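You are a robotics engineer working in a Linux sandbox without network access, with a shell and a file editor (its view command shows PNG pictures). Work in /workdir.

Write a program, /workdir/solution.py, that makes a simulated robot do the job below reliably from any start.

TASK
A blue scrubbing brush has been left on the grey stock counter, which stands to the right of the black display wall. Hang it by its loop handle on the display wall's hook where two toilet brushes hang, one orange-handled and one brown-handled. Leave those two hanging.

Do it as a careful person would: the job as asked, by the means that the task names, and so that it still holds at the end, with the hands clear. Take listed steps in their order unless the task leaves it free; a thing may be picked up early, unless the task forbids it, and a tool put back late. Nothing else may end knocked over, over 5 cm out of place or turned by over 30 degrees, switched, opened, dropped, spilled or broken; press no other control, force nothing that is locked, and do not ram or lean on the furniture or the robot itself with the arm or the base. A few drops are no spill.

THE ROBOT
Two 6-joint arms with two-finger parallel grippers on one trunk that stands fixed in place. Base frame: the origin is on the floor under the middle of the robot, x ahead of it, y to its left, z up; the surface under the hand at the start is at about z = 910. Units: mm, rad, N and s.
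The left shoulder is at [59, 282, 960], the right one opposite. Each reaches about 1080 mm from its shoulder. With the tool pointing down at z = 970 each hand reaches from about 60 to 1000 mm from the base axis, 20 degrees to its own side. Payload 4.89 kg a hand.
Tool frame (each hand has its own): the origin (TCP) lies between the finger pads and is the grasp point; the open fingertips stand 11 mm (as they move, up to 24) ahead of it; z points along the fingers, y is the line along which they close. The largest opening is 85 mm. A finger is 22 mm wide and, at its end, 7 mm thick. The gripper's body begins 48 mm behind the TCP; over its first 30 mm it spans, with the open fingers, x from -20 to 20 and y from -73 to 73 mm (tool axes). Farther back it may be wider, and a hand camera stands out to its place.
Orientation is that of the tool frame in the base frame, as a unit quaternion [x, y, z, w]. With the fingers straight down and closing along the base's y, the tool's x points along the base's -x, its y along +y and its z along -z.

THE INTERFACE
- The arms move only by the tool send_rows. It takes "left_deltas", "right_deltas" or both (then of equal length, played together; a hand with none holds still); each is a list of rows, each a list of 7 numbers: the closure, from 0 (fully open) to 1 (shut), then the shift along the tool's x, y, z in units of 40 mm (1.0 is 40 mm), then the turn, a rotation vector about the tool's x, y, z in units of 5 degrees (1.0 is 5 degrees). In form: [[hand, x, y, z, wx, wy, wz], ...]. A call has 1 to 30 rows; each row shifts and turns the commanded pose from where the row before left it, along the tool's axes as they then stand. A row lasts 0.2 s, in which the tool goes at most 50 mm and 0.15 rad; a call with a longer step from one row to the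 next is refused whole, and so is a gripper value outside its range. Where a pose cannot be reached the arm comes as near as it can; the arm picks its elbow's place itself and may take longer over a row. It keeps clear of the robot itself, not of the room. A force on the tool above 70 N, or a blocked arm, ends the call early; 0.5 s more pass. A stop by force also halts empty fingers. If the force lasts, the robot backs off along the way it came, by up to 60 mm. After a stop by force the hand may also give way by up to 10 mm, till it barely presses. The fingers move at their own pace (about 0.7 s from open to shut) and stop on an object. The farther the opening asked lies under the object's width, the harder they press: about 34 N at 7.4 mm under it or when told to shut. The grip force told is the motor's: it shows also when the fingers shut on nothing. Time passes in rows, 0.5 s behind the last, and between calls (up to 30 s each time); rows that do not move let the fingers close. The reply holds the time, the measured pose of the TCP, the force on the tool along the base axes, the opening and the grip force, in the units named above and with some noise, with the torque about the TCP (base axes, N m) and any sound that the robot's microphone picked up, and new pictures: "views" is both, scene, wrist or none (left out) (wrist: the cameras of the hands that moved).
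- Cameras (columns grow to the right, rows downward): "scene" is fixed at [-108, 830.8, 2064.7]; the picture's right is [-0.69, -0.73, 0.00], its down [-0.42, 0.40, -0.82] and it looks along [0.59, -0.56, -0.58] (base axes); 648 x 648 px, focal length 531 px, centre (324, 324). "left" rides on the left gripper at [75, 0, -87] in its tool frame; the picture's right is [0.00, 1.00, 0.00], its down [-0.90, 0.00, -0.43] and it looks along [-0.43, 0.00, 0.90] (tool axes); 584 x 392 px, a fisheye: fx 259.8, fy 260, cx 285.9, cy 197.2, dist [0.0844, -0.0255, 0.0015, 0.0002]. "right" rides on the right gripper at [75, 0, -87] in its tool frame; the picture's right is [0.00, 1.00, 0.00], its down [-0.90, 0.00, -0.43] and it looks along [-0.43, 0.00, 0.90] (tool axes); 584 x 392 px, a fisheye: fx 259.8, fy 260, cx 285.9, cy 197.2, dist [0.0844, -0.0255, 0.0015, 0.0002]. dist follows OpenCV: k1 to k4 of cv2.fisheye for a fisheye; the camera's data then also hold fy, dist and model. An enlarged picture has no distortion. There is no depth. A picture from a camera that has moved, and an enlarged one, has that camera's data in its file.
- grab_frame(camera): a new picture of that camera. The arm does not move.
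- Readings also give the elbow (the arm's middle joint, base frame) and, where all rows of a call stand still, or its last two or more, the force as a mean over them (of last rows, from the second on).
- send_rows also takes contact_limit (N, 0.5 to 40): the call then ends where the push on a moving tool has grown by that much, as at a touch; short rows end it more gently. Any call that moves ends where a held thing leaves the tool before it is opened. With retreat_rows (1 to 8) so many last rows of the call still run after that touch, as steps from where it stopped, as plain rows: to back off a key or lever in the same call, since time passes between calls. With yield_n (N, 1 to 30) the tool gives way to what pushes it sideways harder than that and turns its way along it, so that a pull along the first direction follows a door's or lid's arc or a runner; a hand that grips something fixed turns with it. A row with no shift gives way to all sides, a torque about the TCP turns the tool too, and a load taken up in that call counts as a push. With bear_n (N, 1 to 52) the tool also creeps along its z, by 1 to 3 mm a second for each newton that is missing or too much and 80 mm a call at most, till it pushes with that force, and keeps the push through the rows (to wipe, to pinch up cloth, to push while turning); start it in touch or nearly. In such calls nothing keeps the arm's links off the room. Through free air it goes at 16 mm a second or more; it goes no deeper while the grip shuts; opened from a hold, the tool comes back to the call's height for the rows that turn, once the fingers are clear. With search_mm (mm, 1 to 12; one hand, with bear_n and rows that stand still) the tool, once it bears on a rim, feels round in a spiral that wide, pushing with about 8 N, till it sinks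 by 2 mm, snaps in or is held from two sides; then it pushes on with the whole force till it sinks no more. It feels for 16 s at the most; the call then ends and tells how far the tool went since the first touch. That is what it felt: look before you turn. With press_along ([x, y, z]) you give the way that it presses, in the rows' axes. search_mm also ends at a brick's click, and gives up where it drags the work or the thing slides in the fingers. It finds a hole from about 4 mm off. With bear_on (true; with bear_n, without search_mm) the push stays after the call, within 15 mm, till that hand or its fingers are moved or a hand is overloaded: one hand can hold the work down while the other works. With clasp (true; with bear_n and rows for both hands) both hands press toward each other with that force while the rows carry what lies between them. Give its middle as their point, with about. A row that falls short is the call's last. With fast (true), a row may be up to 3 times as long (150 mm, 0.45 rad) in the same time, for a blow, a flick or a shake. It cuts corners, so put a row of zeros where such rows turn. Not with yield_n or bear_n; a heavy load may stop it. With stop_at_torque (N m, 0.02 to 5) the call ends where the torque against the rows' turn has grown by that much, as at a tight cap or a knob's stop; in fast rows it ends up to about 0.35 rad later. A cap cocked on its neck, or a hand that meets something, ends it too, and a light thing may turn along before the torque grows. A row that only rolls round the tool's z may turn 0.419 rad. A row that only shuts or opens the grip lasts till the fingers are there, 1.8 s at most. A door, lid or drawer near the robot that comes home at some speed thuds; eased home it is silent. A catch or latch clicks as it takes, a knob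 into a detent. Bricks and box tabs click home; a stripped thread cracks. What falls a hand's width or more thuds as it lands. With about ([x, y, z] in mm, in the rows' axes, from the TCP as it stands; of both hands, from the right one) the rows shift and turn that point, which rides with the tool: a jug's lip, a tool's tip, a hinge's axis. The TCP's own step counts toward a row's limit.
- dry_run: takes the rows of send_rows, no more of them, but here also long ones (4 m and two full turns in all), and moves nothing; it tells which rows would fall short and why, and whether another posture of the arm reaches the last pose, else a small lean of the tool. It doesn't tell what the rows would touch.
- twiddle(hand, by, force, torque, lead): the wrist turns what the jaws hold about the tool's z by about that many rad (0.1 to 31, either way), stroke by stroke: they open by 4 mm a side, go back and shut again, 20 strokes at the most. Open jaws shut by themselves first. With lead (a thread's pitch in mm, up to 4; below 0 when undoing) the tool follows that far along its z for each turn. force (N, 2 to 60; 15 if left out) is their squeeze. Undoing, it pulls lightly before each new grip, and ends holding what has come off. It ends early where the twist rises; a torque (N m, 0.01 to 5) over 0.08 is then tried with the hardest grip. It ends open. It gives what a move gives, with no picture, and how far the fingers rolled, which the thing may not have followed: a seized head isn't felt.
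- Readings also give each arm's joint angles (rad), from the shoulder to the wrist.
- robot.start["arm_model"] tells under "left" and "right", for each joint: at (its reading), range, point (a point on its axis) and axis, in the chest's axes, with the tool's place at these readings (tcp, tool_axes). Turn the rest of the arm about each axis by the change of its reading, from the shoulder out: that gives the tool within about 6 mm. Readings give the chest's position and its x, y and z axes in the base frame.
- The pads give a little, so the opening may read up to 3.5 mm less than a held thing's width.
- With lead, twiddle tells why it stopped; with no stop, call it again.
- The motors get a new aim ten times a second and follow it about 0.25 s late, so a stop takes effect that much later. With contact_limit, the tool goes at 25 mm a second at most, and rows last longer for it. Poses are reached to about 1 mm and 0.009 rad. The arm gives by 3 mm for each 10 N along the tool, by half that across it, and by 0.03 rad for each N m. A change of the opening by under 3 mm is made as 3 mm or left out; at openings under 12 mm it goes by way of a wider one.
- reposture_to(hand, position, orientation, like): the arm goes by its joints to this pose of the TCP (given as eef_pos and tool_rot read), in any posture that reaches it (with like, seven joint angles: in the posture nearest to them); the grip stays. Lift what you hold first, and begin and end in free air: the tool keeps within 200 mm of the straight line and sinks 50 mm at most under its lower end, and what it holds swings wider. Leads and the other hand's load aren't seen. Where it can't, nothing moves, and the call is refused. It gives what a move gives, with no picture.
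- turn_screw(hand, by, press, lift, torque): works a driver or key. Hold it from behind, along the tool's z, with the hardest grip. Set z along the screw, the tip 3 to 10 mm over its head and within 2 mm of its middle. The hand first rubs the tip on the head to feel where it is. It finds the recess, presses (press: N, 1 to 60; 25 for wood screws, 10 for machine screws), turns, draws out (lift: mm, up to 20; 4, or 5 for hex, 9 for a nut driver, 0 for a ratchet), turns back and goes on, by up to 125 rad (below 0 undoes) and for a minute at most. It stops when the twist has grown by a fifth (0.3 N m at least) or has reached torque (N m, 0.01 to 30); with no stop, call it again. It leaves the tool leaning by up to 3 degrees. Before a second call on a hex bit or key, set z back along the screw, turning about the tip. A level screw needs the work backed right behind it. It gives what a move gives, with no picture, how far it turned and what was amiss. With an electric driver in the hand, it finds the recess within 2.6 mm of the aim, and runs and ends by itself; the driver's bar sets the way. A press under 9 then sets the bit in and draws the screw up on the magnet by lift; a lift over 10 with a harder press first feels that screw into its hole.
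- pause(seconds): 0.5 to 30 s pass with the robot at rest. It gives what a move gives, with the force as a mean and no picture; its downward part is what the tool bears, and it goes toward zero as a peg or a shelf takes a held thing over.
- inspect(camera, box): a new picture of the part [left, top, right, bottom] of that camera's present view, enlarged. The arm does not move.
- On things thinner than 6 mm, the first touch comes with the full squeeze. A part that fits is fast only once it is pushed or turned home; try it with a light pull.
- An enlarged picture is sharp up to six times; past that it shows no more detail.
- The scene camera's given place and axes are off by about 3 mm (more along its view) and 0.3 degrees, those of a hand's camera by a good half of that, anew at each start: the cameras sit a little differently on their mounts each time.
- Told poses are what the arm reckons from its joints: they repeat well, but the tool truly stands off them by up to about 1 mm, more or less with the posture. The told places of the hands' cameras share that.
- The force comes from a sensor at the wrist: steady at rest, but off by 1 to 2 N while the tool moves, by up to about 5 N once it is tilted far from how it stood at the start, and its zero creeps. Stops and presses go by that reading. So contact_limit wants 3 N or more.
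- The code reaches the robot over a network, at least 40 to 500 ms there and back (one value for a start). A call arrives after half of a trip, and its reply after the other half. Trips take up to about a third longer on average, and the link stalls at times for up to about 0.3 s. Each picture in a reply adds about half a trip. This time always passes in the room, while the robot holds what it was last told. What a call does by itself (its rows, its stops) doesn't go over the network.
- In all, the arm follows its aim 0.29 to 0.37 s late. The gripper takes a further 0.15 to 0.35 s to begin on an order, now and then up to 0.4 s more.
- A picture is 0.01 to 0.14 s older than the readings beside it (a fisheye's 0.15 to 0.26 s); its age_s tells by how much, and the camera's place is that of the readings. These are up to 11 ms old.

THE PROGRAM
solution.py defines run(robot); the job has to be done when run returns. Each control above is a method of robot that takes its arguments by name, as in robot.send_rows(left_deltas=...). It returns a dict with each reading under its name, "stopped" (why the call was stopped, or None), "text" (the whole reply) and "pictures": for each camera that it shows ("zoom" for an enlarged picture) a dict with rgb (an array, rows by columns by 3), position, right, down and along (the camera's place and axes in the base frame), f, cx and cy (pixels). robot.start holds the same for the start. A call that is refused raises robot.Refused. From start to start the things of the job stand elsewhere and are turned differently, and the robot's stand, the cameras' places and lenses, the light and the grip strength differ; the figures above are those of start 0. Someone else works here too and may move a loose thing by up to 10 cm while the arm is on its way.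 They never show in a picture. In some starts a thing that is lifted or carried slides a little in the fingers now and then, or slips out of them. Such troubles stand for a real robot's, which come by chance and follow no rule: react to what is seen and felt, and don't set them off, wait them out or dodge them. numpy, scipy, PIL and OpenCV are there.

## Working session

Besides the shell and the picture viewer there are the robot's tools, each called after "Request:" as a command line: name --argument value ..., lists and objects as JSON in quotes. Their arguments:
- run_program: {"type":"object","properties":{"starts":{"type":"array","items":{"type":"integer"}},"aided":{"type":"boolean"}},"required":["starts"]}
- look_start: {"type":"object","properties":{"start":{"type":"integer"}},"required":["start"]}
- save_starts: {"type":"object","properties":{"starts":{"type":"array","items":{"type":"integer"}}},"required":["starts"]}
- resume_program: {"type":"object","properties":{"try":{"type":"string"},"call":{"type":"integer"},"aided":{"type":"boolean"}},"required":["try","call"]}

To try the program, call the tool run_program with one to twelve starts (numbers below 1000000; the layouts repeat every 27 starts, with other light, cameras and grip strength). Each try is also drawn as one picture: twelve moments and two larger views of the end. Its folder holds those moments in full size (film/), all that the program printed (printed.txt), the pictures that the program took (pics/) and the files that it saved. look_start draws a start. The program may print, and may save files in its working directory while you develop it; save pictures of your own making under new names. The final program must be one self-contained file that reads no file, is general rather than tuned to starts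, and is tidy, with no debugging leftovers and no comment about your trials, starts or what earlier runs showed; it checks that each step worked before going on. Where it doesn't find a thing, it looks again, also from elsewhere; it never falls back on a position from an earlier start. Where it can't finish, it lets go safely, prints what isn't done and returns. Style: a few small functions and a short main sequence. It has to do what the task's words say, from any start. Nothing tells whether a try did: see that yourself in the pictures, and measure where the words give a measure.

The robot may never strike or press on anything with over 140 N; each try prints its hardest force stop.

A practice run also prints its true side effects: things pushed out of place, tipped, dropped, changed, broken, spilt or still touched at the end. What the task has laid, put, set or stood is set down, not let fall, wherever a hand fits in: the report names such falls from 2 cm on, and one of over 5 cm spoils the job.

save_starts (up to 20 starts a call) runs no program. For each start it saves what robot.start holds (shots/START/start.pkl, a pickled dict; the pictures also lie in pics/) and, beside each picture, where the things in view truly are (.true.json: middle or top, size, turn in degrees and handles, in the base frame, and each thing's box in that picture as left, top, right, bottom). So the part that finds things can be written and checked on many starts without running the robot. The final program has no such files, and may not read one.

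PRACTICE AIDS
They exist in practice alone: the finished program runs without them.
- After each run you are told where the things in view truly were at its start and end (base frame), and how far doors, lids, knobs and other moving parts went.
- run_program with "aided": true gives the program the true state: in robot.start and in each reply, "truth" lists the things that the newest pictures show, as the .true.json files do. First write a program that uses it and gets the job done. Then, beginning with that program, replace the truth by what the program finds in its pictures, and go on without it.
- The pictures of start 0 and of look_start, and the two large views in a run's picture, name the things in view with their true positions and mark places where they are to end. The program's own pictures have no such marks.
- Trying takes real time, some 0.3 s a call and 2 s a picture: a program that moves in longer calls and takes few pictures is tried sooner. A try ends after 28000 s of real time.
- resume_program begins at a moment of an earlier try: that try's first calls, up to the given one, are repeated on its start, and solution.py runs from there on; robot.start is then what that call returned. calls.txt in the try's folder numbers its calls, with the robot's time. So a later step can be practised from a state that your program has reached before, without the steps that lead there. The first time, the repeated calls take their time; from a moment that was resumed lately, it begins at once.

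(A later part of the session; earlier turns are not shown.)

View /workdir/dev/m1.png

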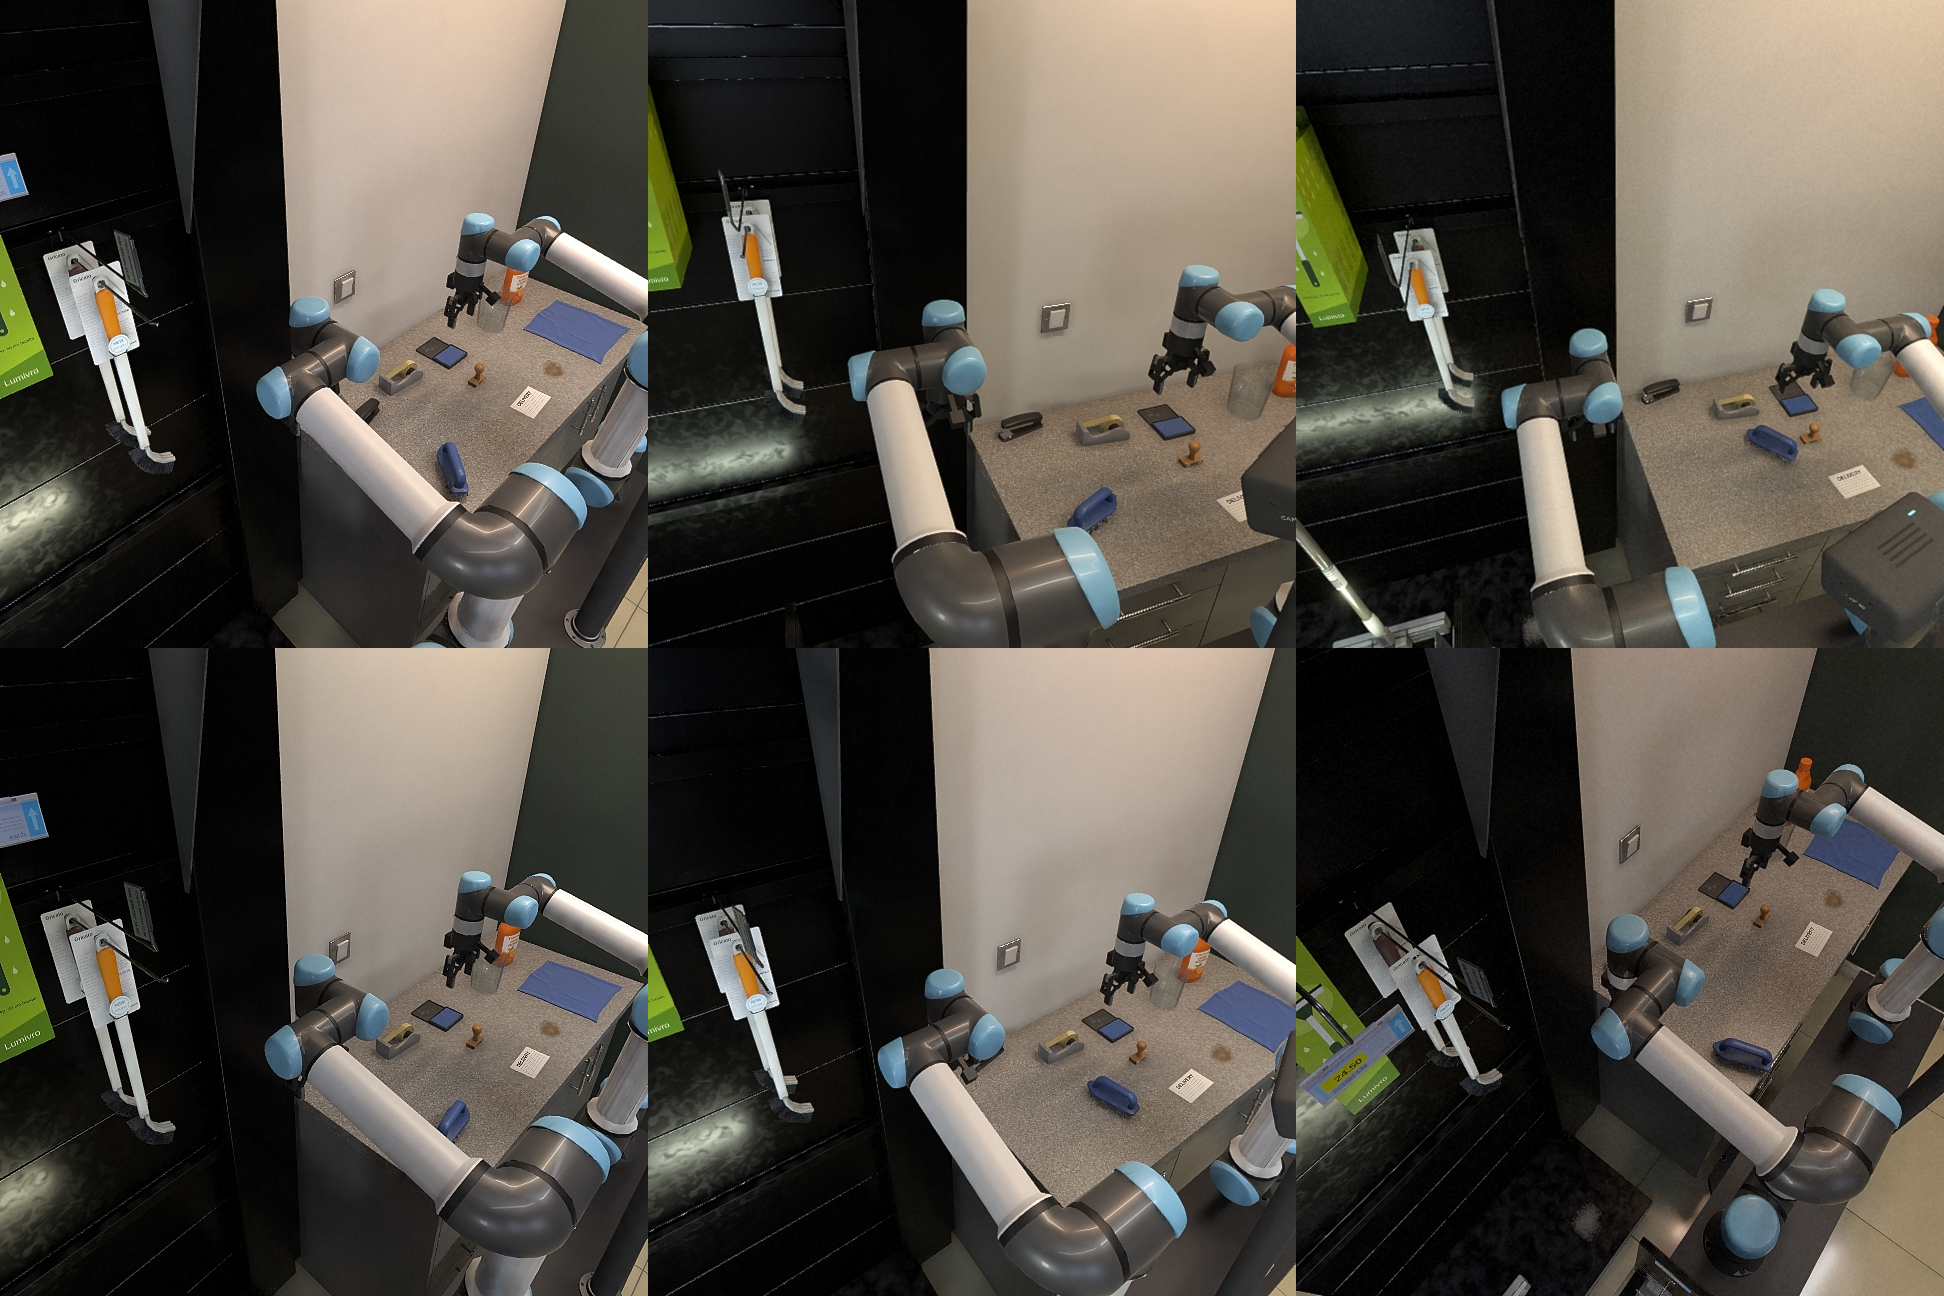

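View /workdir/dev/m2.png

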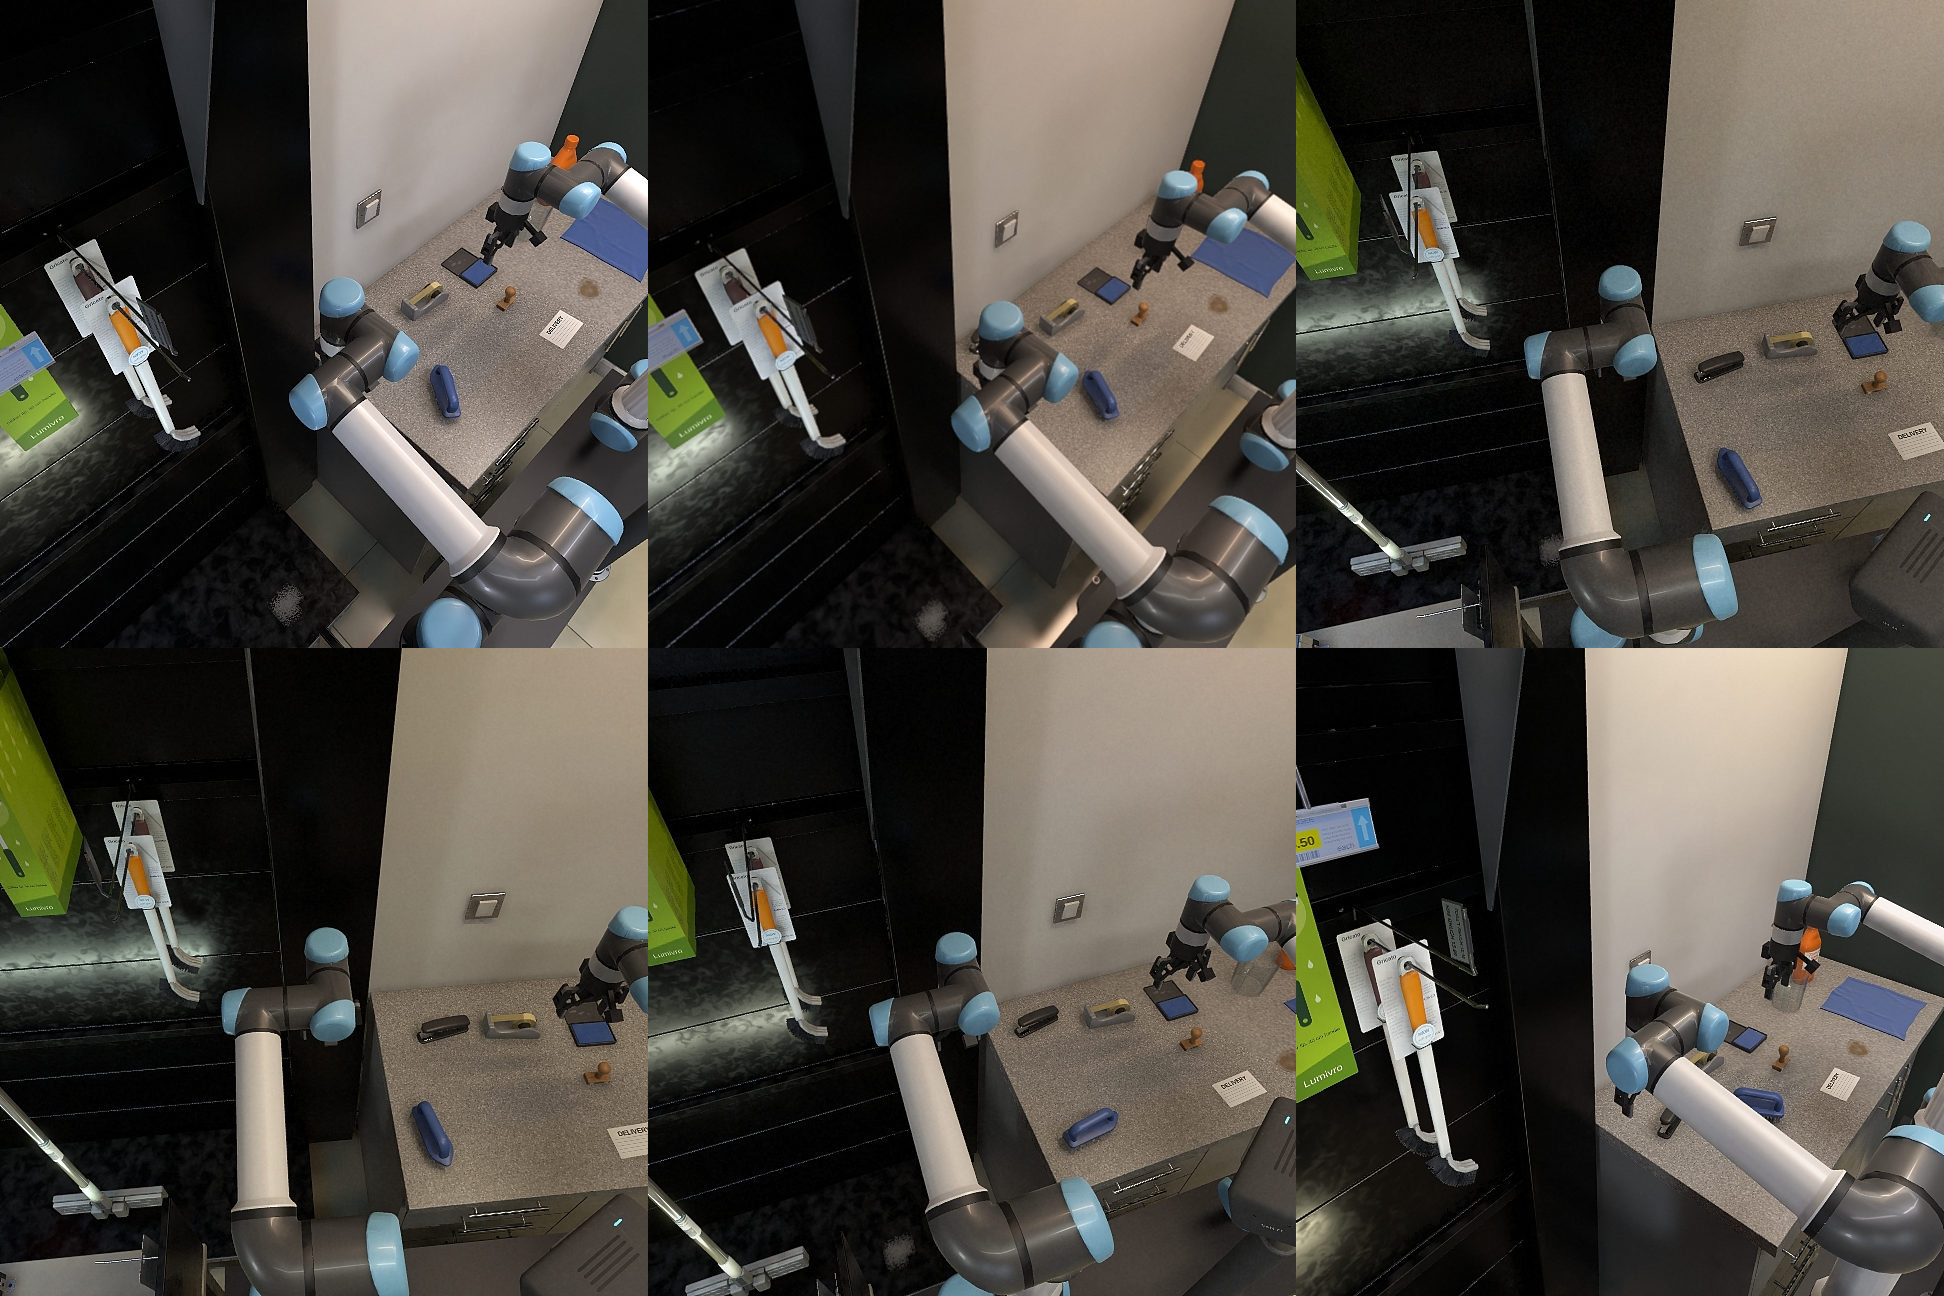

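```bash
cd /workdir; cat > dev/kin.py <<'E'
import numpy as np, pickle
from scipy.spatial.transform import Rotation as Rot
from scipy.optimize import least_squares
S=pickle.load(open('/workdir/shots/0/start.pkl','rb'))
CH=np.array([0,0,960.])
def fk(hand,q,pts=False):
    m=S['arm_model'][hand]
    R=np.eye(3);t=np.zeros(3);P=[]
    for a,p,q0,qi in zip(m['axis'],m['point'],m['at'],q):
        a=np.array(a);p=np.array(p)
        P.append(R@p+t+CH)
        if not a.any(): continue
        Ri=Rot.from_rotvec(a/np.linalg.norm(a)*(qi-q0)).as_matrix()
        t=t+R@(p-Ri@p);R=R@Ri
    pos=R@np.array(m['tcp'])+t+CH; Rt=R@np.array(m['tool_axes']).T
    return (pos,Rt,np.array(P)) if pts else (pos,Rt)
def ik(hand,pos,R,q0):
    m=S['arm_model'][hand]; idx=[0,1,3,4,5,6]
    rg=np.array(m['range'])[idx]
    def full(x):
        q=np.zeros(7);q[idx]=x;return q
    def f(x):
        p,Rt=fk(hand,full(x))
        return np.r_[(p-pos)/300,Rot.from_matrix(Rt@R.T).as_rotvec()]
    r=least_squares(f,np.clip(np.array(q0)[idx],rg[:,0]+1e-4,rg[:,1]-1e-4),bounds=(rg[:,0],rg[:,1]))
    return full(r.x),np.linalg.norm(r.fun)
def allik(hand,pos,R,n=40):
    m=S['arm_model'][hand];rg=np.array(m['range']);out=[]
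    rng=np.random.default_rng(0)
    for i in range(n):
        q,e=ik(hand,np.array(pos,float),R,m['at'] if i==0 else rng.uniform(rg[:,0],rg[:,1]))
        if e<2e-3 and not any(np.abs(q-o).max()<.05 for o in out): out.append(q)
    return out
def frame(z,x):
    z=np.array(z,float);z/=np.linalg.norm(z);x=np.array(x,float);x=x-z*(x@z);x/=np.linalg.norm(x)
    return np.c_[x,np.cross(z,x),z]
if __name__=='__main__':
    np.set_printoptions(precision=2,suppress=True)
    for name,p,R in [('fwd camup',[300,600,1600],frame([1,0,0],[0,0,1])),('fwd camdown',[300,600,1600],frame([1,0,0],[0,0,-1])),
      ('left cam-x',[500,560,1600],frame([0,1,0],[-1,0,0])),('left camup',[500,560,1600],frame([0,1,0],[0,0,1])),('left camdown',[500,560,1600],frame([0,1,0],[0,0,-1])),
      ('right camup',[500,640,1600],frame([0,-1,0],[0,0,1])),('right camdown',[500,640,1600],frame([0,-1,0],[0,0,-1]))]:
        print(name)
        for q in allik('left',p,R): print('  ',q, fk('left',q,True)[2][3:].round().tolist())
E
python3 dev/kin.py
cat > solution.py <<'E'
import numpy as np
def run(robot):
    for box in ([30,210,180,360],[100,270,175,345],[420,435,490,505]):
        r=robot.inspect(camera='scene',box=box)
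        print(r['text'], {k:(v if k!='rgb' else v.shape) for k,v in r['pictures']['zoom'].items()})
    r=robot.inspect(camera='left',box=[20,0,140,100])
    print(r['text'], {k:(v if k!='rgb' else v.shape) for k,v in r['pictures']['zoom'].items()})
    print(robot.start.get('truth'))
E
```

```text
fwd camup
   [-2.42 -0.23  0.    0.82 -0.98  0.85 -0.  ] [[138.0, 361.0, 1374.0], [-26.0, 505.0, 1700.0], [58.0, 600.0, 1700.0], [158.0, 600.0, 1600.0]]
fwd camdown
   [-2.42 -0.56  0.    1.66  2.66 -0.85  0.  ] [[236.0, 275.0, 1319.0], [-26.0, 504.0, 1500.0], [58.0, 600.0, 1500.0], [158.0, 600.0, 1600.0]]
   [ 2.4  -1.    0.    1.66  2.22 -2.31 -0.  ] [[319.0, 667.0, 1189.0], [144.0, 506.0, 1500.0], [58.0, 600.0, 1500.0], [158.0, 600.0, 1600.0]]
left cam-x
   [-2.61 -1.21  0.    1.13  1.49  0.53 -1.57] [[407.0, 225.0, 1109.0], [436.0, 208.0, 1500.0], [500.0, 318.0, 1500.0], [500.0, 418.0, 1600.0]]
left camup
left camdown
   [-2.61 -1.21  0.    1.13  1.49  0.53 -0.  ] [[407.0, 225.0, 1109.0], [436.0, 208.0, 1500.0], [500.0, 318.0, 1500.0], [500.0, 418.0, 1600.0]]
right camup
right camdown
```

Request:
run_program --starts '[0]' --aided true

```text
start 0: the program ran to its end; ended at 1 s after 4 calls; force stops 0; side effects: none; picture: runs/003_start0/film.png
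truly, at the start (base frame, mm): scrubbing brush middle [337.0, -56.0, 952.0], turned -40.0 degrees; brush hook top [607.0, 599.0, 1659.0], turned -90.0 degrees; rubber stamp middle [500.0, -430.0, 949.0], turned -90.0 degrees; light switch rocker middle [828.0, -150.0, 1243.0], turned to 7.0 degrees (shut -7.0, open 7.0); tape dispenser middle [670.0, -250.0, 946.0], turned -96.0 degrees; orange-handled curved toilet brush middle [630.0, 596.0, 1440.0], turned -90.0 degrees; ink pad middle [670.0, -470.0, 918.0], turned -90.0 degrees; stapler arm middle [633.0, -31.0, 951.0], turned to -0.0 degrees (shut 0.0, open 9.0); stapler middle [633.0, -30.0, 926.0], turned -78.0 degrees; delivery card middle [330.0, -470.0, 911.0], turned -86.0 degrees; brown-handled curved toilet brush middle [727.0, 597.0, 1440.0], turned -90.0 degrees
truly, at the end (base frame, mm): scrubbing brush middle [337.0, -56.0, 952.0], turned -40.0 degrees; brush hook top [607.0, 599.0, 1659.0], turned -90.0 degrees; rubber stamp middle [500.0, -430.0, 949.0], turned -90.0 degrees; tape dispenser middle [670.0, -250.0, 946.0], turned -96.0 degrees; light switch rocker middle [828.0, -150.0, 1243.0], turned to 7.0 degrees (shut -7.0, open 7.0); orange-handled curved toilet brush middle [630.0, 596.0, 1440.0], turned -90.0 degrees; ink pad middle [670.0, -470.0, 918.0], turned -90.0 degrees; stapler arm middle [633.0, -31.0, 951.0], turned to -0.0 degrees (shut 0.0, open 9.0); stapler middle [633.0, -30.0, 926.0], turned -78.0 degrees; delivery card middle [330.0, -470.0, 911.0], turned -86.0 degrees; brown-handled curved toilet brush middle [727.0, 597.0, 1440.0], turned -90.0 degrees
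truly, parts that move: light switch rocker turns from -7 (shut) to 7 (open) degrees: 7 at the start, 7 to 7 on the way, 7 at the end; stapler arm turns from 0 (shut) to 9 (open) degrees: -0 at the start, -0 to -0 on the way, -0 at the end
6, -0.5759]), 'f': 4584.0, 'cx': 1935.4, 'cy': 466.6, 'age_s': 0.112, 'rgb': (648, 648, 3)}
9.26 times; it has an f, cx and cy of its own {'position': array([-108. ,  830.8, 2064.7]), 'right': array([-0.6869, -0.7267,  0.    ]), 'down': array([-0.4185,  0.3956, -0.8175]), 'along': array([ 0.5941, -0.5616, -0.5759]), 'f': 4911.5, 'cx': -888.7, 'cy': -1027.5, 'age_s': 0.053, 'rgb': (648, 648, 3)}
1.31 times; it has an f, cx and cy of its own {'position': array([ 437.7,  281.6, 1316.6]), 'right': array([ 1.3e-03,  1.0e+00, -2.0e-04]), 'down': array([ 0.9031, -0.0011,  0.4294]), 'along': array([ 4.294e-01, -7.000e-04, -9.031e-01]), 'f': 339.6, 'cx': 728.0, 'cy': 728.0, 'age_s': 0.181, 'rgb': (584, 584, 3)}
[{'name': 'scrubbing brush', 'centre': [337.0, -56.0, 952.0], 'size': [163.0, 63.0, 84.0], 'yaw': -40.0, 'tilt': 0, 'foot_top_z': [910.0, 994.0], 'handles': [[330.0, -50.0, 985.0]]}, {'name': 'brush hook', 'top': [607.0, 599.0, 1659.0], 'size': [5.0, 305.0], 'yaw': -90.0}, {'name': 'rubber stamp', 'centre': [500.0, -430.0, 949.0], 'size': [62.0, 32.0, 78.0], 'yaw': -90.0, 'tilt': 0, 'foot_top_z': [910.0, 988.0], 'handles': [[500.0, -430.0, 971.0]]}, {'name': 'light switch rocker', 'centre': [828.0, -150.0, 1243.0], 'handles': [[828.0, -150.0, 1223.0]], 'moves': 'turns', 'axis': [0.0, -1.0, 0.0], 'pivot': [829.0, -150.0, 1243.0], 'now': 7.0, 'shut_open': [-7.0, 7.0]}, {'name': 'tape dispenser', 'centre': [670.0, -250.0, 946.0], 'size': [150.0, 58.0, 72.0], 'yaw': -96.0, 'tilt': 0, 'foot_top_z': [910.0, 982.0]}, {'name': 'orange-handled curved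 toilet brush', 'centre': [630.0, 596.0, 1440.0], 'size': [90.0, 27.0, 467.0], 'yaw': -90.0, 'tilt': 1, 'foot_top_z': [1207.0, 1674.0]}, {'name': 'ink pad', 'centre': [670.0, -470.0, 918.0], 'size': [110.0, 144.0, 16.0], 'yaw': -90.0, 'tilt': 0, 'foot_top_z': [910.0, 926.0]}, {'name': 'stapler arm', 'centre': [633.0, -31.0, 951.0], 'handles': [[625.0, 9.0, 966.0]], 'moves': 'turns', 'axis': [-0.98, -0.21, 0.0], 'pivot': [645.0, -88.0, 934.0], 'now': -0.0, 'shut_open': [0.0, 9.0]}, {'name': 'stapler', 'centre': [633.0, -30.0, 926.0], 'size': [150.0, 38.0, 32.0], 'yaw': -78.0, 'tilt': 0, 'foot_top_z': [910.0, 942.0]}, {'name': 'delivery card', 'centre': [330.0, -470.0, 911.0], 'size': [127.0, 76.0, 2.0], 'yaw': -86.0, 'tilt': 0, 'foot_top_z': [910.0, 912.0]}, {'name': 'brown-handled curved toilet brush', 'centre': [727.0, 597.0, 1440.0], 'size': [90.0, 26.0, 467.0], 'yaw': -90.0, 'tilt': 1, 'foot_top_z': [1206.0, 1674.0]}]
```

```bash
cd /workdir; ls -R runs/003_start0; cat runs/003_start0/printed.txt | cut -c1-600; cat runs/003_start0/calls.txt; cat > dev/mont.py <<'E'
import sys,cv2,numpy as np
out,cols=sys.argv[1],int(sys.argv[2]);fs=sys.argv[3:]
ims=[cv2.imread(f) for f in fs]
h=max(i.shape[0] for i in ims);w=max(i.shape[1] for i in ims)
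rows=(len(ims)+cols-1)//cols
M=np.zeros((rows*h,cols*w,3),np.uint8)
for k,(i,f) in enumerate(zip(ims,fs)):
    i=i.copy();cv2.putText(i,'/'.join(f.split('/')[-3::2]),(4,14),0,.45,(0,255,255),1)
    M[k//cols*h:k//cols*h+i.shape[0],k%cols*w:k%cols*w+i.shape[1]]=i
cv2.imwrite(out,M)
E
python3 dev/mont.py dev/m.png 2 runs/003_start0/pics/*zoom*.png
```

```text
runs/003_start0:
calls.txt
film
film.png
pics
printed.txt
solution.py

runs/003_start0/film:
00_0s.png
01_0s.png
02_0s.png
03_0s.png
04_0s.png
05_0s.png
06_1s.png
07_1s.png
08_1s.png
09_1s.png
10_1s.png
11_1s.png

runs/003_start0/pics:
000_left.json
000_left.png
000_right.json
000_right.png
000_scene.json
000_scene.png
001_zoom.json
001_zoom.png
002_zoom.json
002_zoom.png
003_zoom.json
003_zoom.png
004_zoom.json
004_zoom.png
4.32 times; it has an f, cx and cy of its own {'position': array([-108. ,  830.8, 2064.7]), 'right': array([-0.6869, -0.7267,  0.    ]), 'down': array([-0.4185,  0.3956, -0.8175]), 'along': array([ 0.5941, -0.5616, -0.5759]), 'f': 2292.0, 'cx': 1270.1, 'cy': 492.5, 'age_s': 0.105, 'rgb': (648, 648, 3)}
8.64 times; it has an f, cx and cy of its own {'position': array([-108. ,  830.8, 2064.7]), 'right': array([-0.6869, -0.7267,  0.    ]), 'down': array([-0.4185,  0.3956, -0.8175]), 'along': array([ 0.5941, -0.5616, -0.5759]), 'f': 4584.0, 'cx': 1935.4, 'cy': 466.6, 'age_s': 0.112, 'rgb': (648, 648, 3)}
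9.26 times; it has an f, cx and cy of its own {'position': array([-108. ,  830.8, 2064.7]), 'right': array([-0.6869, -0.7267,  0.    ]), 'down': array([-0.4185,  0.3956, -0.8175]), 'along': array([ 0.5941, -0.5616, -0.5759]), 'f': 4911.5, 'cx': -888.7, 'cy': -1027.5, 'age_s': 0.053, 'rgb': (648, 648, 3)}
1.31 times; it has an f, cx and cy of its own {'position': array([ 437.7,  281.6, 1316.6]), 'right': array([ 1.3e-03,  1.0e+00, -2.0e-04]), 'down': array([ 0.9031, -0.0011,  0.4294]), 'along': array([ 4.294e-01, -7.000e-04, -9.031e-01]), 'f': 339.6, 'cx': 728.0, 'cy': 728.0, 'age_s': 0.181, 'rgb': (584, 584, 3)}
[{'name': 'scrubbing brush', 'centre': [337.0, -56.0, 952.0], 'size': [163.0, 63.0, 84.0], 'yaw': -40.0, 'tilt': 0, 'foot_top_z': [910.0, 994.0], 'handles': [[330.0, -50.0, 985.0]]}, {'name': 'brush hook', 'top': [607.0, 599.0, 1659.0], 'size': [5.0, 305.0], 'yaw': -90.0}, {'name': 'rubber stamp', 'centre': [500.0, -430.0, 949.0], 'size': [62.0, 32.0, 78.0], 'yaw': -90.0, 'tilt': 0, 'foot_top_z': [910.0, 988.0], 'handles': [[500.0, -430.0, 971.0]]}, {'name': 'light switch rocker', 'centre': [828.0, -150.0, 1243.0], 'handles': [[828.0, -150.0, 1223.0]], 'moves': 'turns', 'axis': [0.0, -1.0, 0.0
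1 0.1 s inspect
2 0.2 s inspect
3 0.4 s inspect
4 0.5 s inspect
```

View /workdir/dev/m.png

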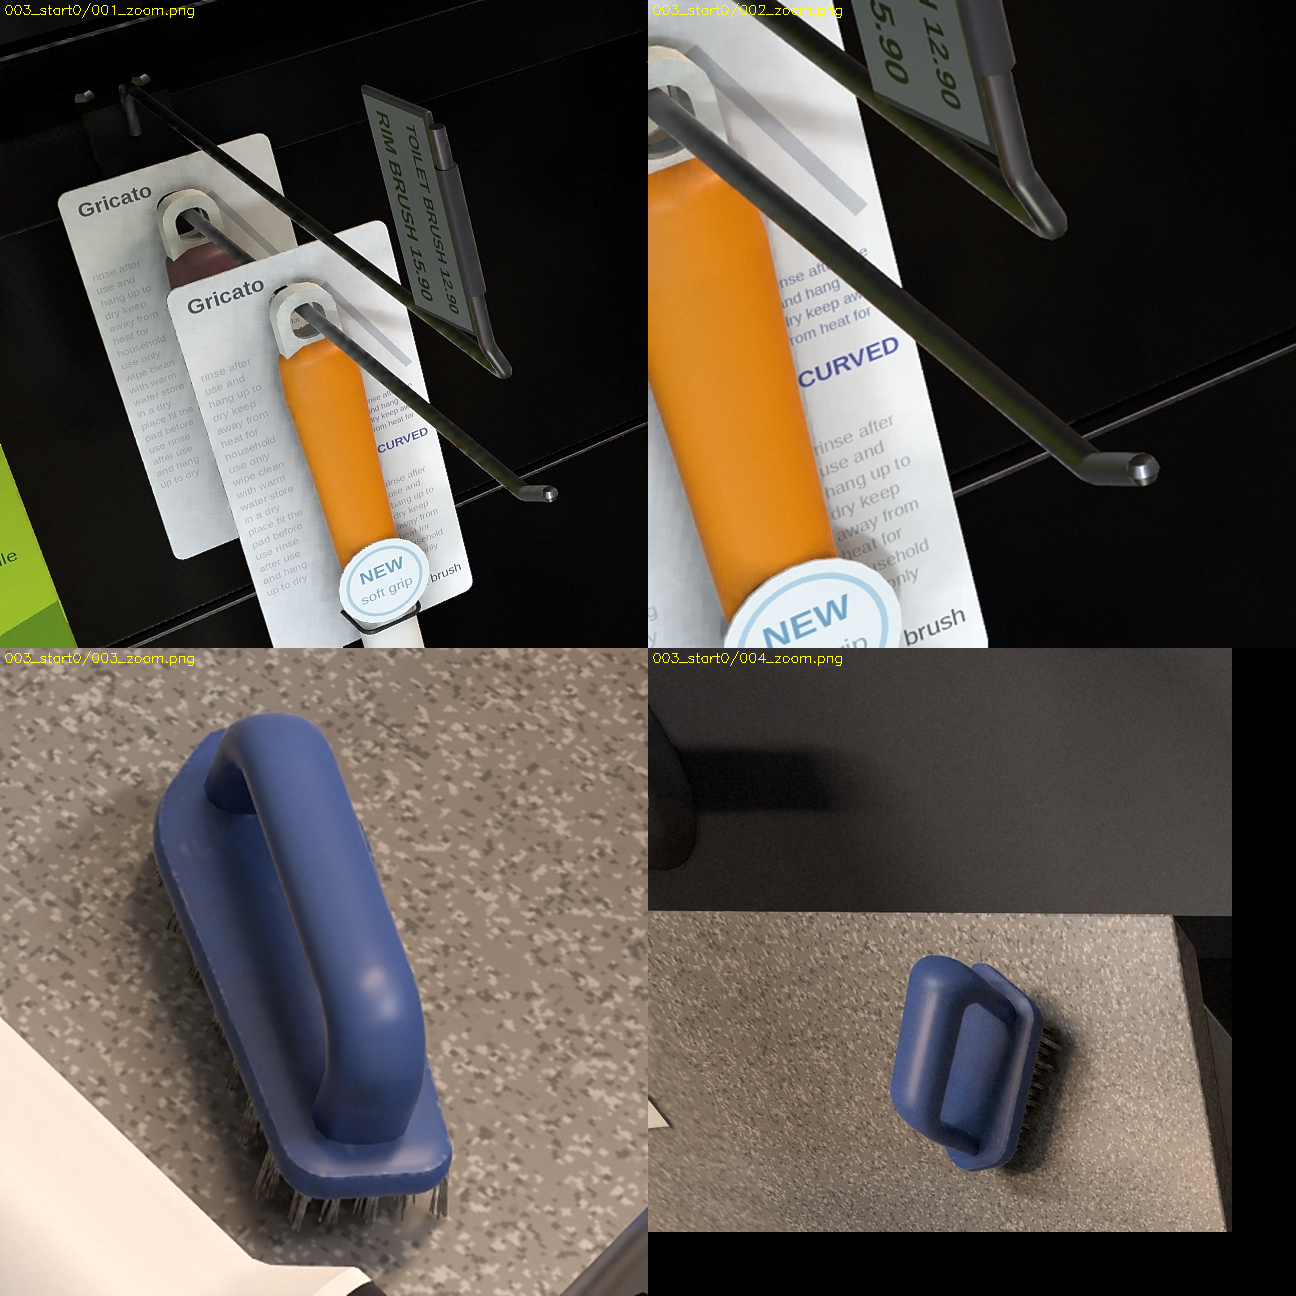

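```bash
cd /workdir; cat > dev/lib0.py <<'E'
import numpy as np, pickle
from scipy.spatial.transform import Rotation as Rot
def frame(z,x):
    z=np.array(z,float);z/=np.linalg.norm(z);x=np.array(x,float);x=x-z*(x@z);x/=np.linalg.norm(x)
    return np.c_[x,np.cross(z,x),z]
CAMP=np.array([75,0,-87.]); CAMT=Rot.from_rotvec([0,-np.arcsin(.43),0]).as_matrix()
def lookat(cam,target,side):
    R=frame(np.array(target,float)-cam,side)@CAMT.T
    return np.array(cam,float)-R@CAMP,R
class Bot:
    def __init__(s,robot): s.r=robot; s.last=robot.start; s.grip={'left':0,'right':0}; s.pics=[]
    def pose(s,h): return np.array(s.last[h+'_eef_pos'],float),Rot.from_quat(s.last[h+'_tool_rot']).as_matrix()
    def move(s,h,p,R=None,step=40,turn=.13,**kw):
        p0,R0=s.pose(h); R=R0 if R is None else R; p=np.array(p,float)
        rv=Rot.from_matrix(R0.T@R).as_rotvec()
        n=int(max(1,np.ceil(np.linalg.norm(p-p0)/step),np.ceil(np.linalg.norm(rv)/turn)))
        rows=[]
        for i in range(n):
            Ri=R0@Rot.from_rotvec(rv*i/n).as_matrix()
            rows.append([s.grip[h],*(Ri.T@(p-p0)/n/40),*(np.degrees(rv)/n/5)])
        for i in range(0,n,30):
            s.last=s.r.send_rows(**{h+'_deltas':[[float(v) for v in r] for r in rows[i:i+30]]},**kw)
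            if s.last['stopped']: print('STOP',s.last['stopped']);break
        p1,R1=s.pose(h)
        print(h,'err',(p1-p).round(1),round(Rot.from_matrix(R1.T@R).magnitude(),3),s.last[h+'_joint angles'],s.last[h+'_wrist_force'])
    def shot(s,cam,tag,pt=None,half=None):
        r=s.r.grab_frame(camera=cam); p=r['pictures'][cam]; s.pics.append((tag,p))
        if pt is not None: s.zoom(cam,tag,p,pt,half)
        return p
    def zoom(s,cam,tag,p,pt,half):
        c=project(p,np.array([pt],float))[0]; hp=p['f']*np.arctan(half/np.linalg.norm(np.array(pt)-p['position']))
        box=[int(c[0]-hp),int(c[1]-hp),int(c[0]+hp),int(c[1]+hp)]
        try:
            r=s.r.inspect(camera=cam,box=box); s.pics.append((tag+'_z',r['pictures']['zoom'])); print(tag,box,r['text'])
        except s.r.Refused as e: print('refused',box,e)
    def save(s): pickle.dump(s.pics,open('views.pkl','wb'))
def project(p,P):
    d=(P-np.array(p['position']))@np.array([p['right'],p['down'],p['along']]).T
    if p.get('model')=='fisheye':
        r=np.hypot(d[...,0],d[...,1])+1e-9; t=np.arctan2(r,d[...,2]); k=p['dist']
        s=t*(1+k[0]*t**2+k[1]*t**4+k[2]*t**6+k[3]*t**8)/r
    else: s=1/d[...,2]
    return np.stack([p['cx']+p['f']*s*d[...,0],p['cy']+p.get('fy',p['f'])*s*d[...,1]],-1)
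def rays(p,uv):
    uv=np.array(uv,float)
    x=(uv[...,0]-p['cx'])/p['f'];y=(uv[...,1]-p['cy'])/p.get('fy',p['f']);z=np.ones_like(x)
    if p.get('model')=='fisheye':
        r=np.hypot(x,y)+1e-9;k=p['dist'];T=np.linspace(0,1.7,2000)
        t=np.interp(r,T*(1+k[0]*T**2+k[1]*T**4+k[2]*T**6+k[3]*T**8),T)
        x,y,z=x/r*np.sin(t),y/r*np.sin(t),np.cos(t)
    d=np.stack([x,y,z],-1)@np.array([p['right'],p['down'],p['along']])
    return d/np.linalg.norm(d,axis=-1,keepdims=True)
def tri(obs):
    A=np.zeros((3,3));b=np.zeros(3);L=[]
    for p,uv in obs:
        d=rays(p,uv);M=np.eye(3)-np.outer(d,d);A+=M;b+=M@np.array(p['position']);L.append((M,np.array(p['position'])))
    X=np.linalg.solve(A,b);return X.round(1),[round(float(np.linalg.norm(M@(X-o))),1) for M,o in L]
E
cat > dev/t1.py <<'E'
from lib0 import *
import cv2
ims=[]
for i in [0,5,8,9]:
    p=pickle.load(open(f'/workdir/shots/{i}/start.pkl','rb'))['pictures']['scene']
    im=((p['rgb'][...,::-1]/255.)**.45*255).astype(np.uint8).copy()
    ims.append(im)
cv2.imwrite('/workdir/dev/m.png',np.vstack([np.hstack(ims[:2]),np.hstack(ims[2:])]))
E
cd dev; python3 t1.py
```

```text
(no output)
```

View /workdir/dev/m.png

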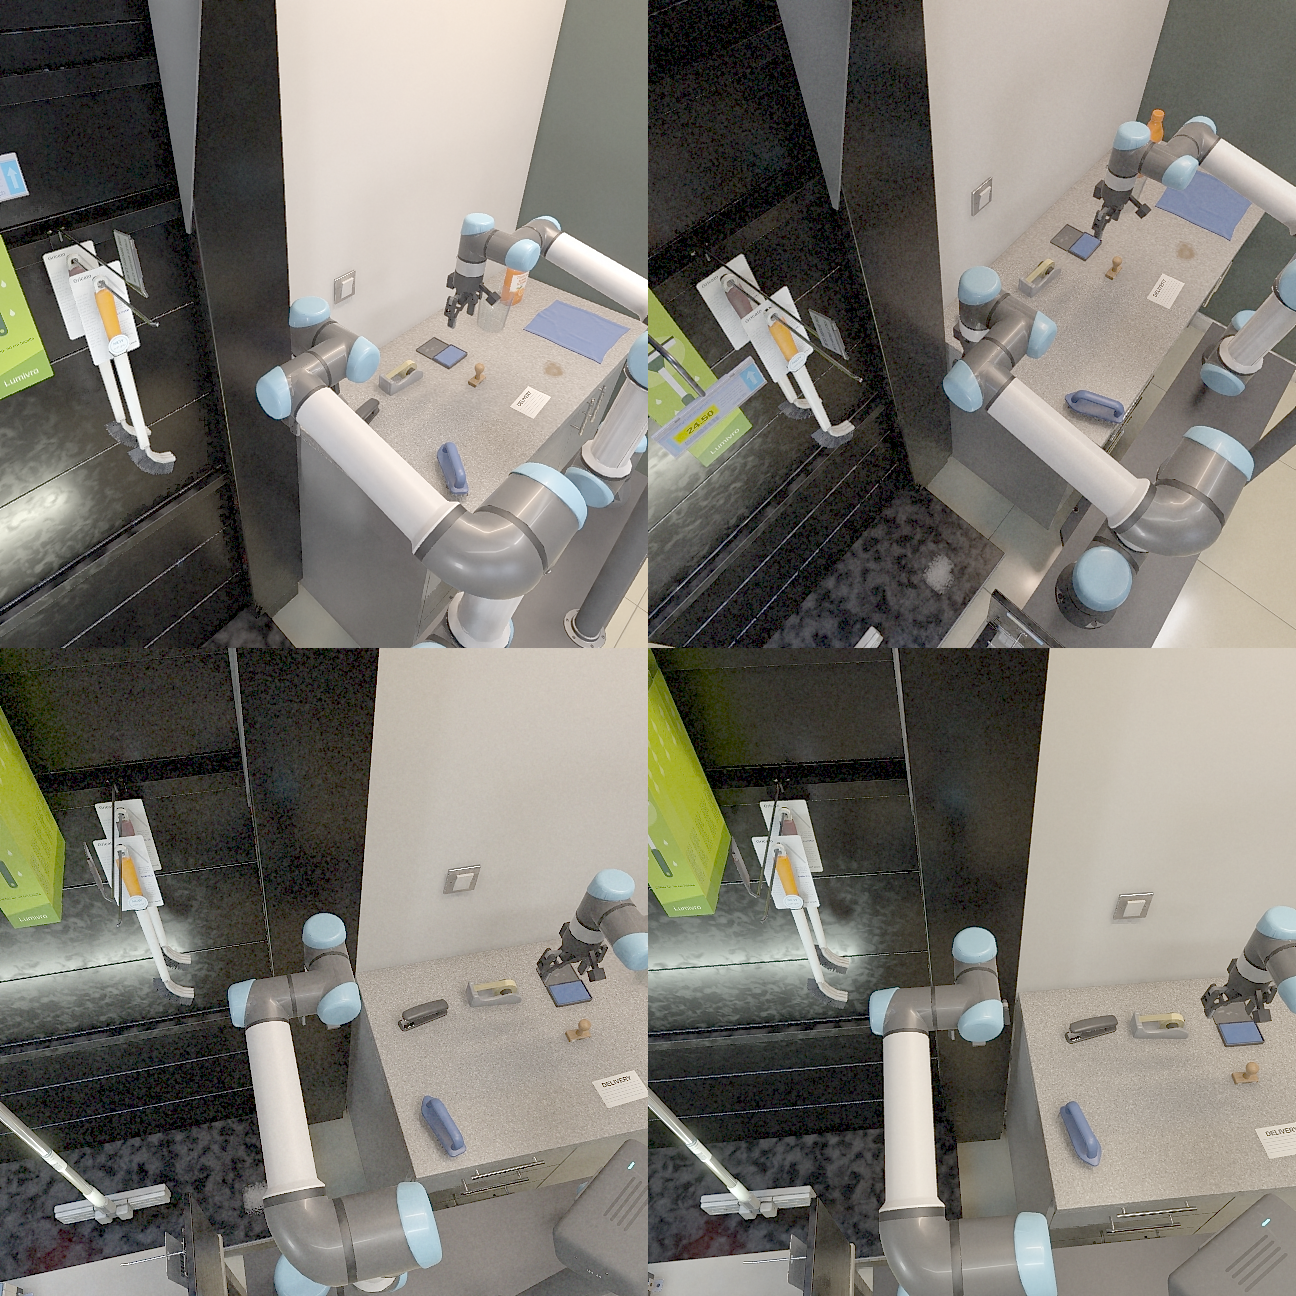

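```bash
cd /workdir/dev; cat > t2.py <<'E'
from lib0 import *
from kin import allik,fk
np.set_printoptions(precision=2,suppress=True)
P={i:pickle.load(open(f'/workdir/shots/{i}/start.pkl','rb'))['pictures']['scene'] for i in range(14)}
def T(n,**o): print(n,tri([(P[int(k[1:])],v) for k,v in o.items()]))
T('bracket tip',s0=(190,233),s5=(836-648,208),s8=(243,767-648))
T('hook tip',s0=(157.5,324.3),s5=(861-648,380),s8=(119,925-648),s9=(763-648,920-648))
T('upper tip',s0=(147,297),s5=(847-648,358),s8=(108,906-648),s9=(754-648,897-648))
T('sign corner',s0=(28,195),s5=(766-648,379),s3=(48,835-648))
T('green corner',s0=(52,375),s5=(751-648,427),s8=(48,921-648))
T('counter front left',s5=(1087-648,448),s8=(418,1181-648),s9=(1057-648,1207-648))
T('counter back left',s8=(355,969-648),s9=(1020-648,993-648),s5=(948-648,340))
def onz(i,uv,z=910):
    d=rays(P[i],uv);o=P[i]['position'];return (o+d*(z-o[2])/d[2]).round()
print(onz(8,(418,533)),onz(8,(355,321)),onz(0,(646,322)),'cloth',onz(0,(523,331)),onz(0,(556,300)),onz(0,(630,327)),onz(0,(604,362)),'glass',onz(0,(492,325)))
for cam,t,side in [((440,400,1640),(500,599,1665),(0,0,1)),((330,450,1640),(500,599,1665),(0,0,1)),((300,600,1660),(500,599,1660),(0,0,1)),((330,560,1560),(500,599,1660),(0,0,1)),((330,600,1730),(500,599,1660),(0,0,1))]:
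    p,R=lookat(np.array(cam,float),t,side);print(cam,p)
    for q in allik('left',p,R,20): print('  ',q, fk('left',q,True)[2][3:].round().tolist())
E
python3 t2.py
```

```text
bracket tip (array([ 761.2,  375.5, 1642.4]), [25.6, 21.2, 46.2])
hook tip (array([ 458.4,  598.6, 1662.9]), [1.5, 3.5, 5.4, 3.2])
upper tip (array([ 467.3,  601.5, 1701.7]), [1.7, 2.3, 3.1, 3.2])
sign corner (array([ 391.8,  715.3, 1890.9]), [1.6, 0.5, 2.0])
green corner (array([ 556. ,  722.9, 1592.2]), [6.2, 1.0, 5.5])
counter front left (array([257.2,  94.2, 791.3]), [1.3, 8.7, 7.8])
counter back left (array([ 721. ,  157.1, 1059.5]), [25.8, 15.5, 39.9])
[220. 115. 910.] [859. 111. 910.] [  252. -1193.   910.] cloth [ 543. -801.  910.] [  562. -1092.   910.] [  281. -1115.   910.] [ 259. -838.  910.] glass [ 644. -751.  910.]
(440, 400, 1640) [ 472.8   508.78 1623.15]
   [-0.08  0.1   0.    1.31  4.04  2.48  2.2 ] [[104.0, 416.0, 1383.0], [490.0, 446.0, 1444.0], [500.0, 320.0, 1444.0], [438.0, 394.0, 1547.0]]
   [-2.48 -1.09  0.    0.96 -0.66 -0.66  0.94] [[362.0, 193.0, 1155.0], [404.0, 160.0, 1543.0], [482.0, 259.0, 1543.0], [438.0, 394.0, 1547.0]]
   [-0.08 -0.23  0.    1.35  0.61 -2.48 -0.94] [[-35.0, 406.0, 1374.0], [317.0, 433.0, 1543.0], [327.0, 306.0, 1543.0], [438.0, 394.0, 1547.0]]
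(330, 450, 1640) [ 415.32  524.78 1622.06]
   [-0.57 -0.5   0.    1.39 -0.12 -1.7  -0.08] [[-109.0, 304.0, 1332.0], [147.0, 468.0, 1579.0], [216.0, 361.0, 1579.0], [324.0, 445.0, 1547.0]]
   [-2.27 -1.16  0.    1.51  0.32 -0.55  1.53] [[315.0, 126.0, 1131.0], [227.0, 231.0, 1498.0], [325.0, 313.0, 1498.0], [324.0, 445.0, 1547.0]]
   [-2.27 -0.91  0.    1.72  3.91  0.56 -1.61] [[281.0, 167.0, 1220.0], [99.0, 384.0, 1491.0], [196.0, 466.0, 1491.0], [324.0, 445.0, 1547.0]]
(300, 600, 1660) [ 410.79  599.45 1629.7 ]
   [-1.58 -0.62  0.    1.61  1.02 -0.44  1.6 ] [[69.0, 173.0, 1306.0], [66.0, 499.0, 1522.0], [193.0, 501.0, 1522.0], [283.0, 600.0, 1569.0]]
   [ 2.84 -0.79  0.    1.23  4.69  1.84  0.13] [[346.0, 515.0, 1260.0], [187.0, 466.0, 1615.0], [150.0, 588.0, 1615.0], [283.0, 600.0, 1569.0]]
   [ 2.84 -1.26  0.    1.74  1.59 -1.84 -3.01] [[445.0, 545.0, 1088.0], [272.0, 492.0, 1436.0], [235.0, 614.0, 1436.0], [283.0, 600.0, 1569.0]]
   [-1.58 -0.19  0.    1.37  4.35  0.44 -1.54] [[68.0, 338.0, 1377.0], [64.0, 699.0, 1529.0], [191.0, 701.0, 1529.0], [283.0, 600.0, 1569.0]]
(330, 560, 1560) [ 438.38  584.86 1588.82]
   [-1.   -0.13  0.    1.8   4.35  1.16 -2.46] [[36.0, 368.0, 1381.0], [245.0, 698.0, 1346.0], [352.0, 630.0, 1346.0], [360.0, 567.0, 1472.0]]
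   [-1.   -0.55  0.    1.83  0.83 -1.16  0.68] [[-53.0, 229.0, 1323.0], [149.0, 547.0, 1434.0], [256.0, 478.0, 1434.0], [360.0, 567.0, 1472.0]]
(330, 600, 1730) [ 420.91  599.47 1659.8 ]
   [-1.65 -0.49  0.    1.45  1.99 -0.1   2.6 ] [[84.0, 220.0, 1334.0], [57.0, 539.0, 1561.0], [184.0, 550.0, 1561.0], [279.0, 600.0, 1652.0]]
   [ 2.82 -0.38  0.    0.36  4.64  1.9   0.02] [[208.0, 477.0, 1355.0], [214.0, 479.0, 1747.0], [174.0, 599.0, 1747.0], [279.0, 600.0, 1652.0]]
```

```bash
cd /workdir; cp dev/lib0.py solution.py; cat >> solution.py <<'E'
def run(robot):
    b=Bot(robot)
    B=np.array([427,-218,955.])
    for k,(cam,side) in enumerate([((427,-218,1200),(-1,0,0)),((455,-370,1150),(0,1,1)),((470,-450,1080),(0,1,1)),((380,-420,1110),(0,1,1))]):
        p,R=lookat(np.array(cam,float),B,side); print(p)
        b.move('right',p,R); b.shot('right',f'b{k}',B,110)
    b.move('right',[400,-300,1200])
    for k,(cam,side) in enumerate([((500,-210,1180),(-1,0,0)),((300,-243,1130),(-1,0,0)),((400,-60,1150),(-1,0,0))]):
        p,R=lookat(np.array(cam,float),B,side); print(p)
        b.move('right',p,R); b.shot('right',f'c{k}',B,110)
    b.move('right',[512,-282,1230],frame([0,0,-1],[-1,0,0]))
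    b.save()
    for k,(cam,t,like) in enumerate([((330,450,1640),(500,599,1665),[-0.57,-0.5,0,1.39,-0.12,-1.7,-0.08]),((440,400,1640),(500,599,1665),None),((330,450,1600),(500,599,1665),None),((330,560,1560),(500,599,1660),None)]):
        p,R=lookat(np.array(cam,float),t,(0,0,1))
        if like:
            b.move('left',[450,282,1350])
            b.last=robot.reposture_to(hand='left',position=p.tolist(),orientation=Rot.from_matrix(R).as_quat().tolist(),like=like); print(b.last['text'])
        else: b.move('left',p,R)
        pic=b.shot('left',f'h{k}',(540,599,1660),130)
        b.zoom('left',f'h{k}t',pic,(470,599,1675),45)
        b.save()
E
```

```text
(no output)
```

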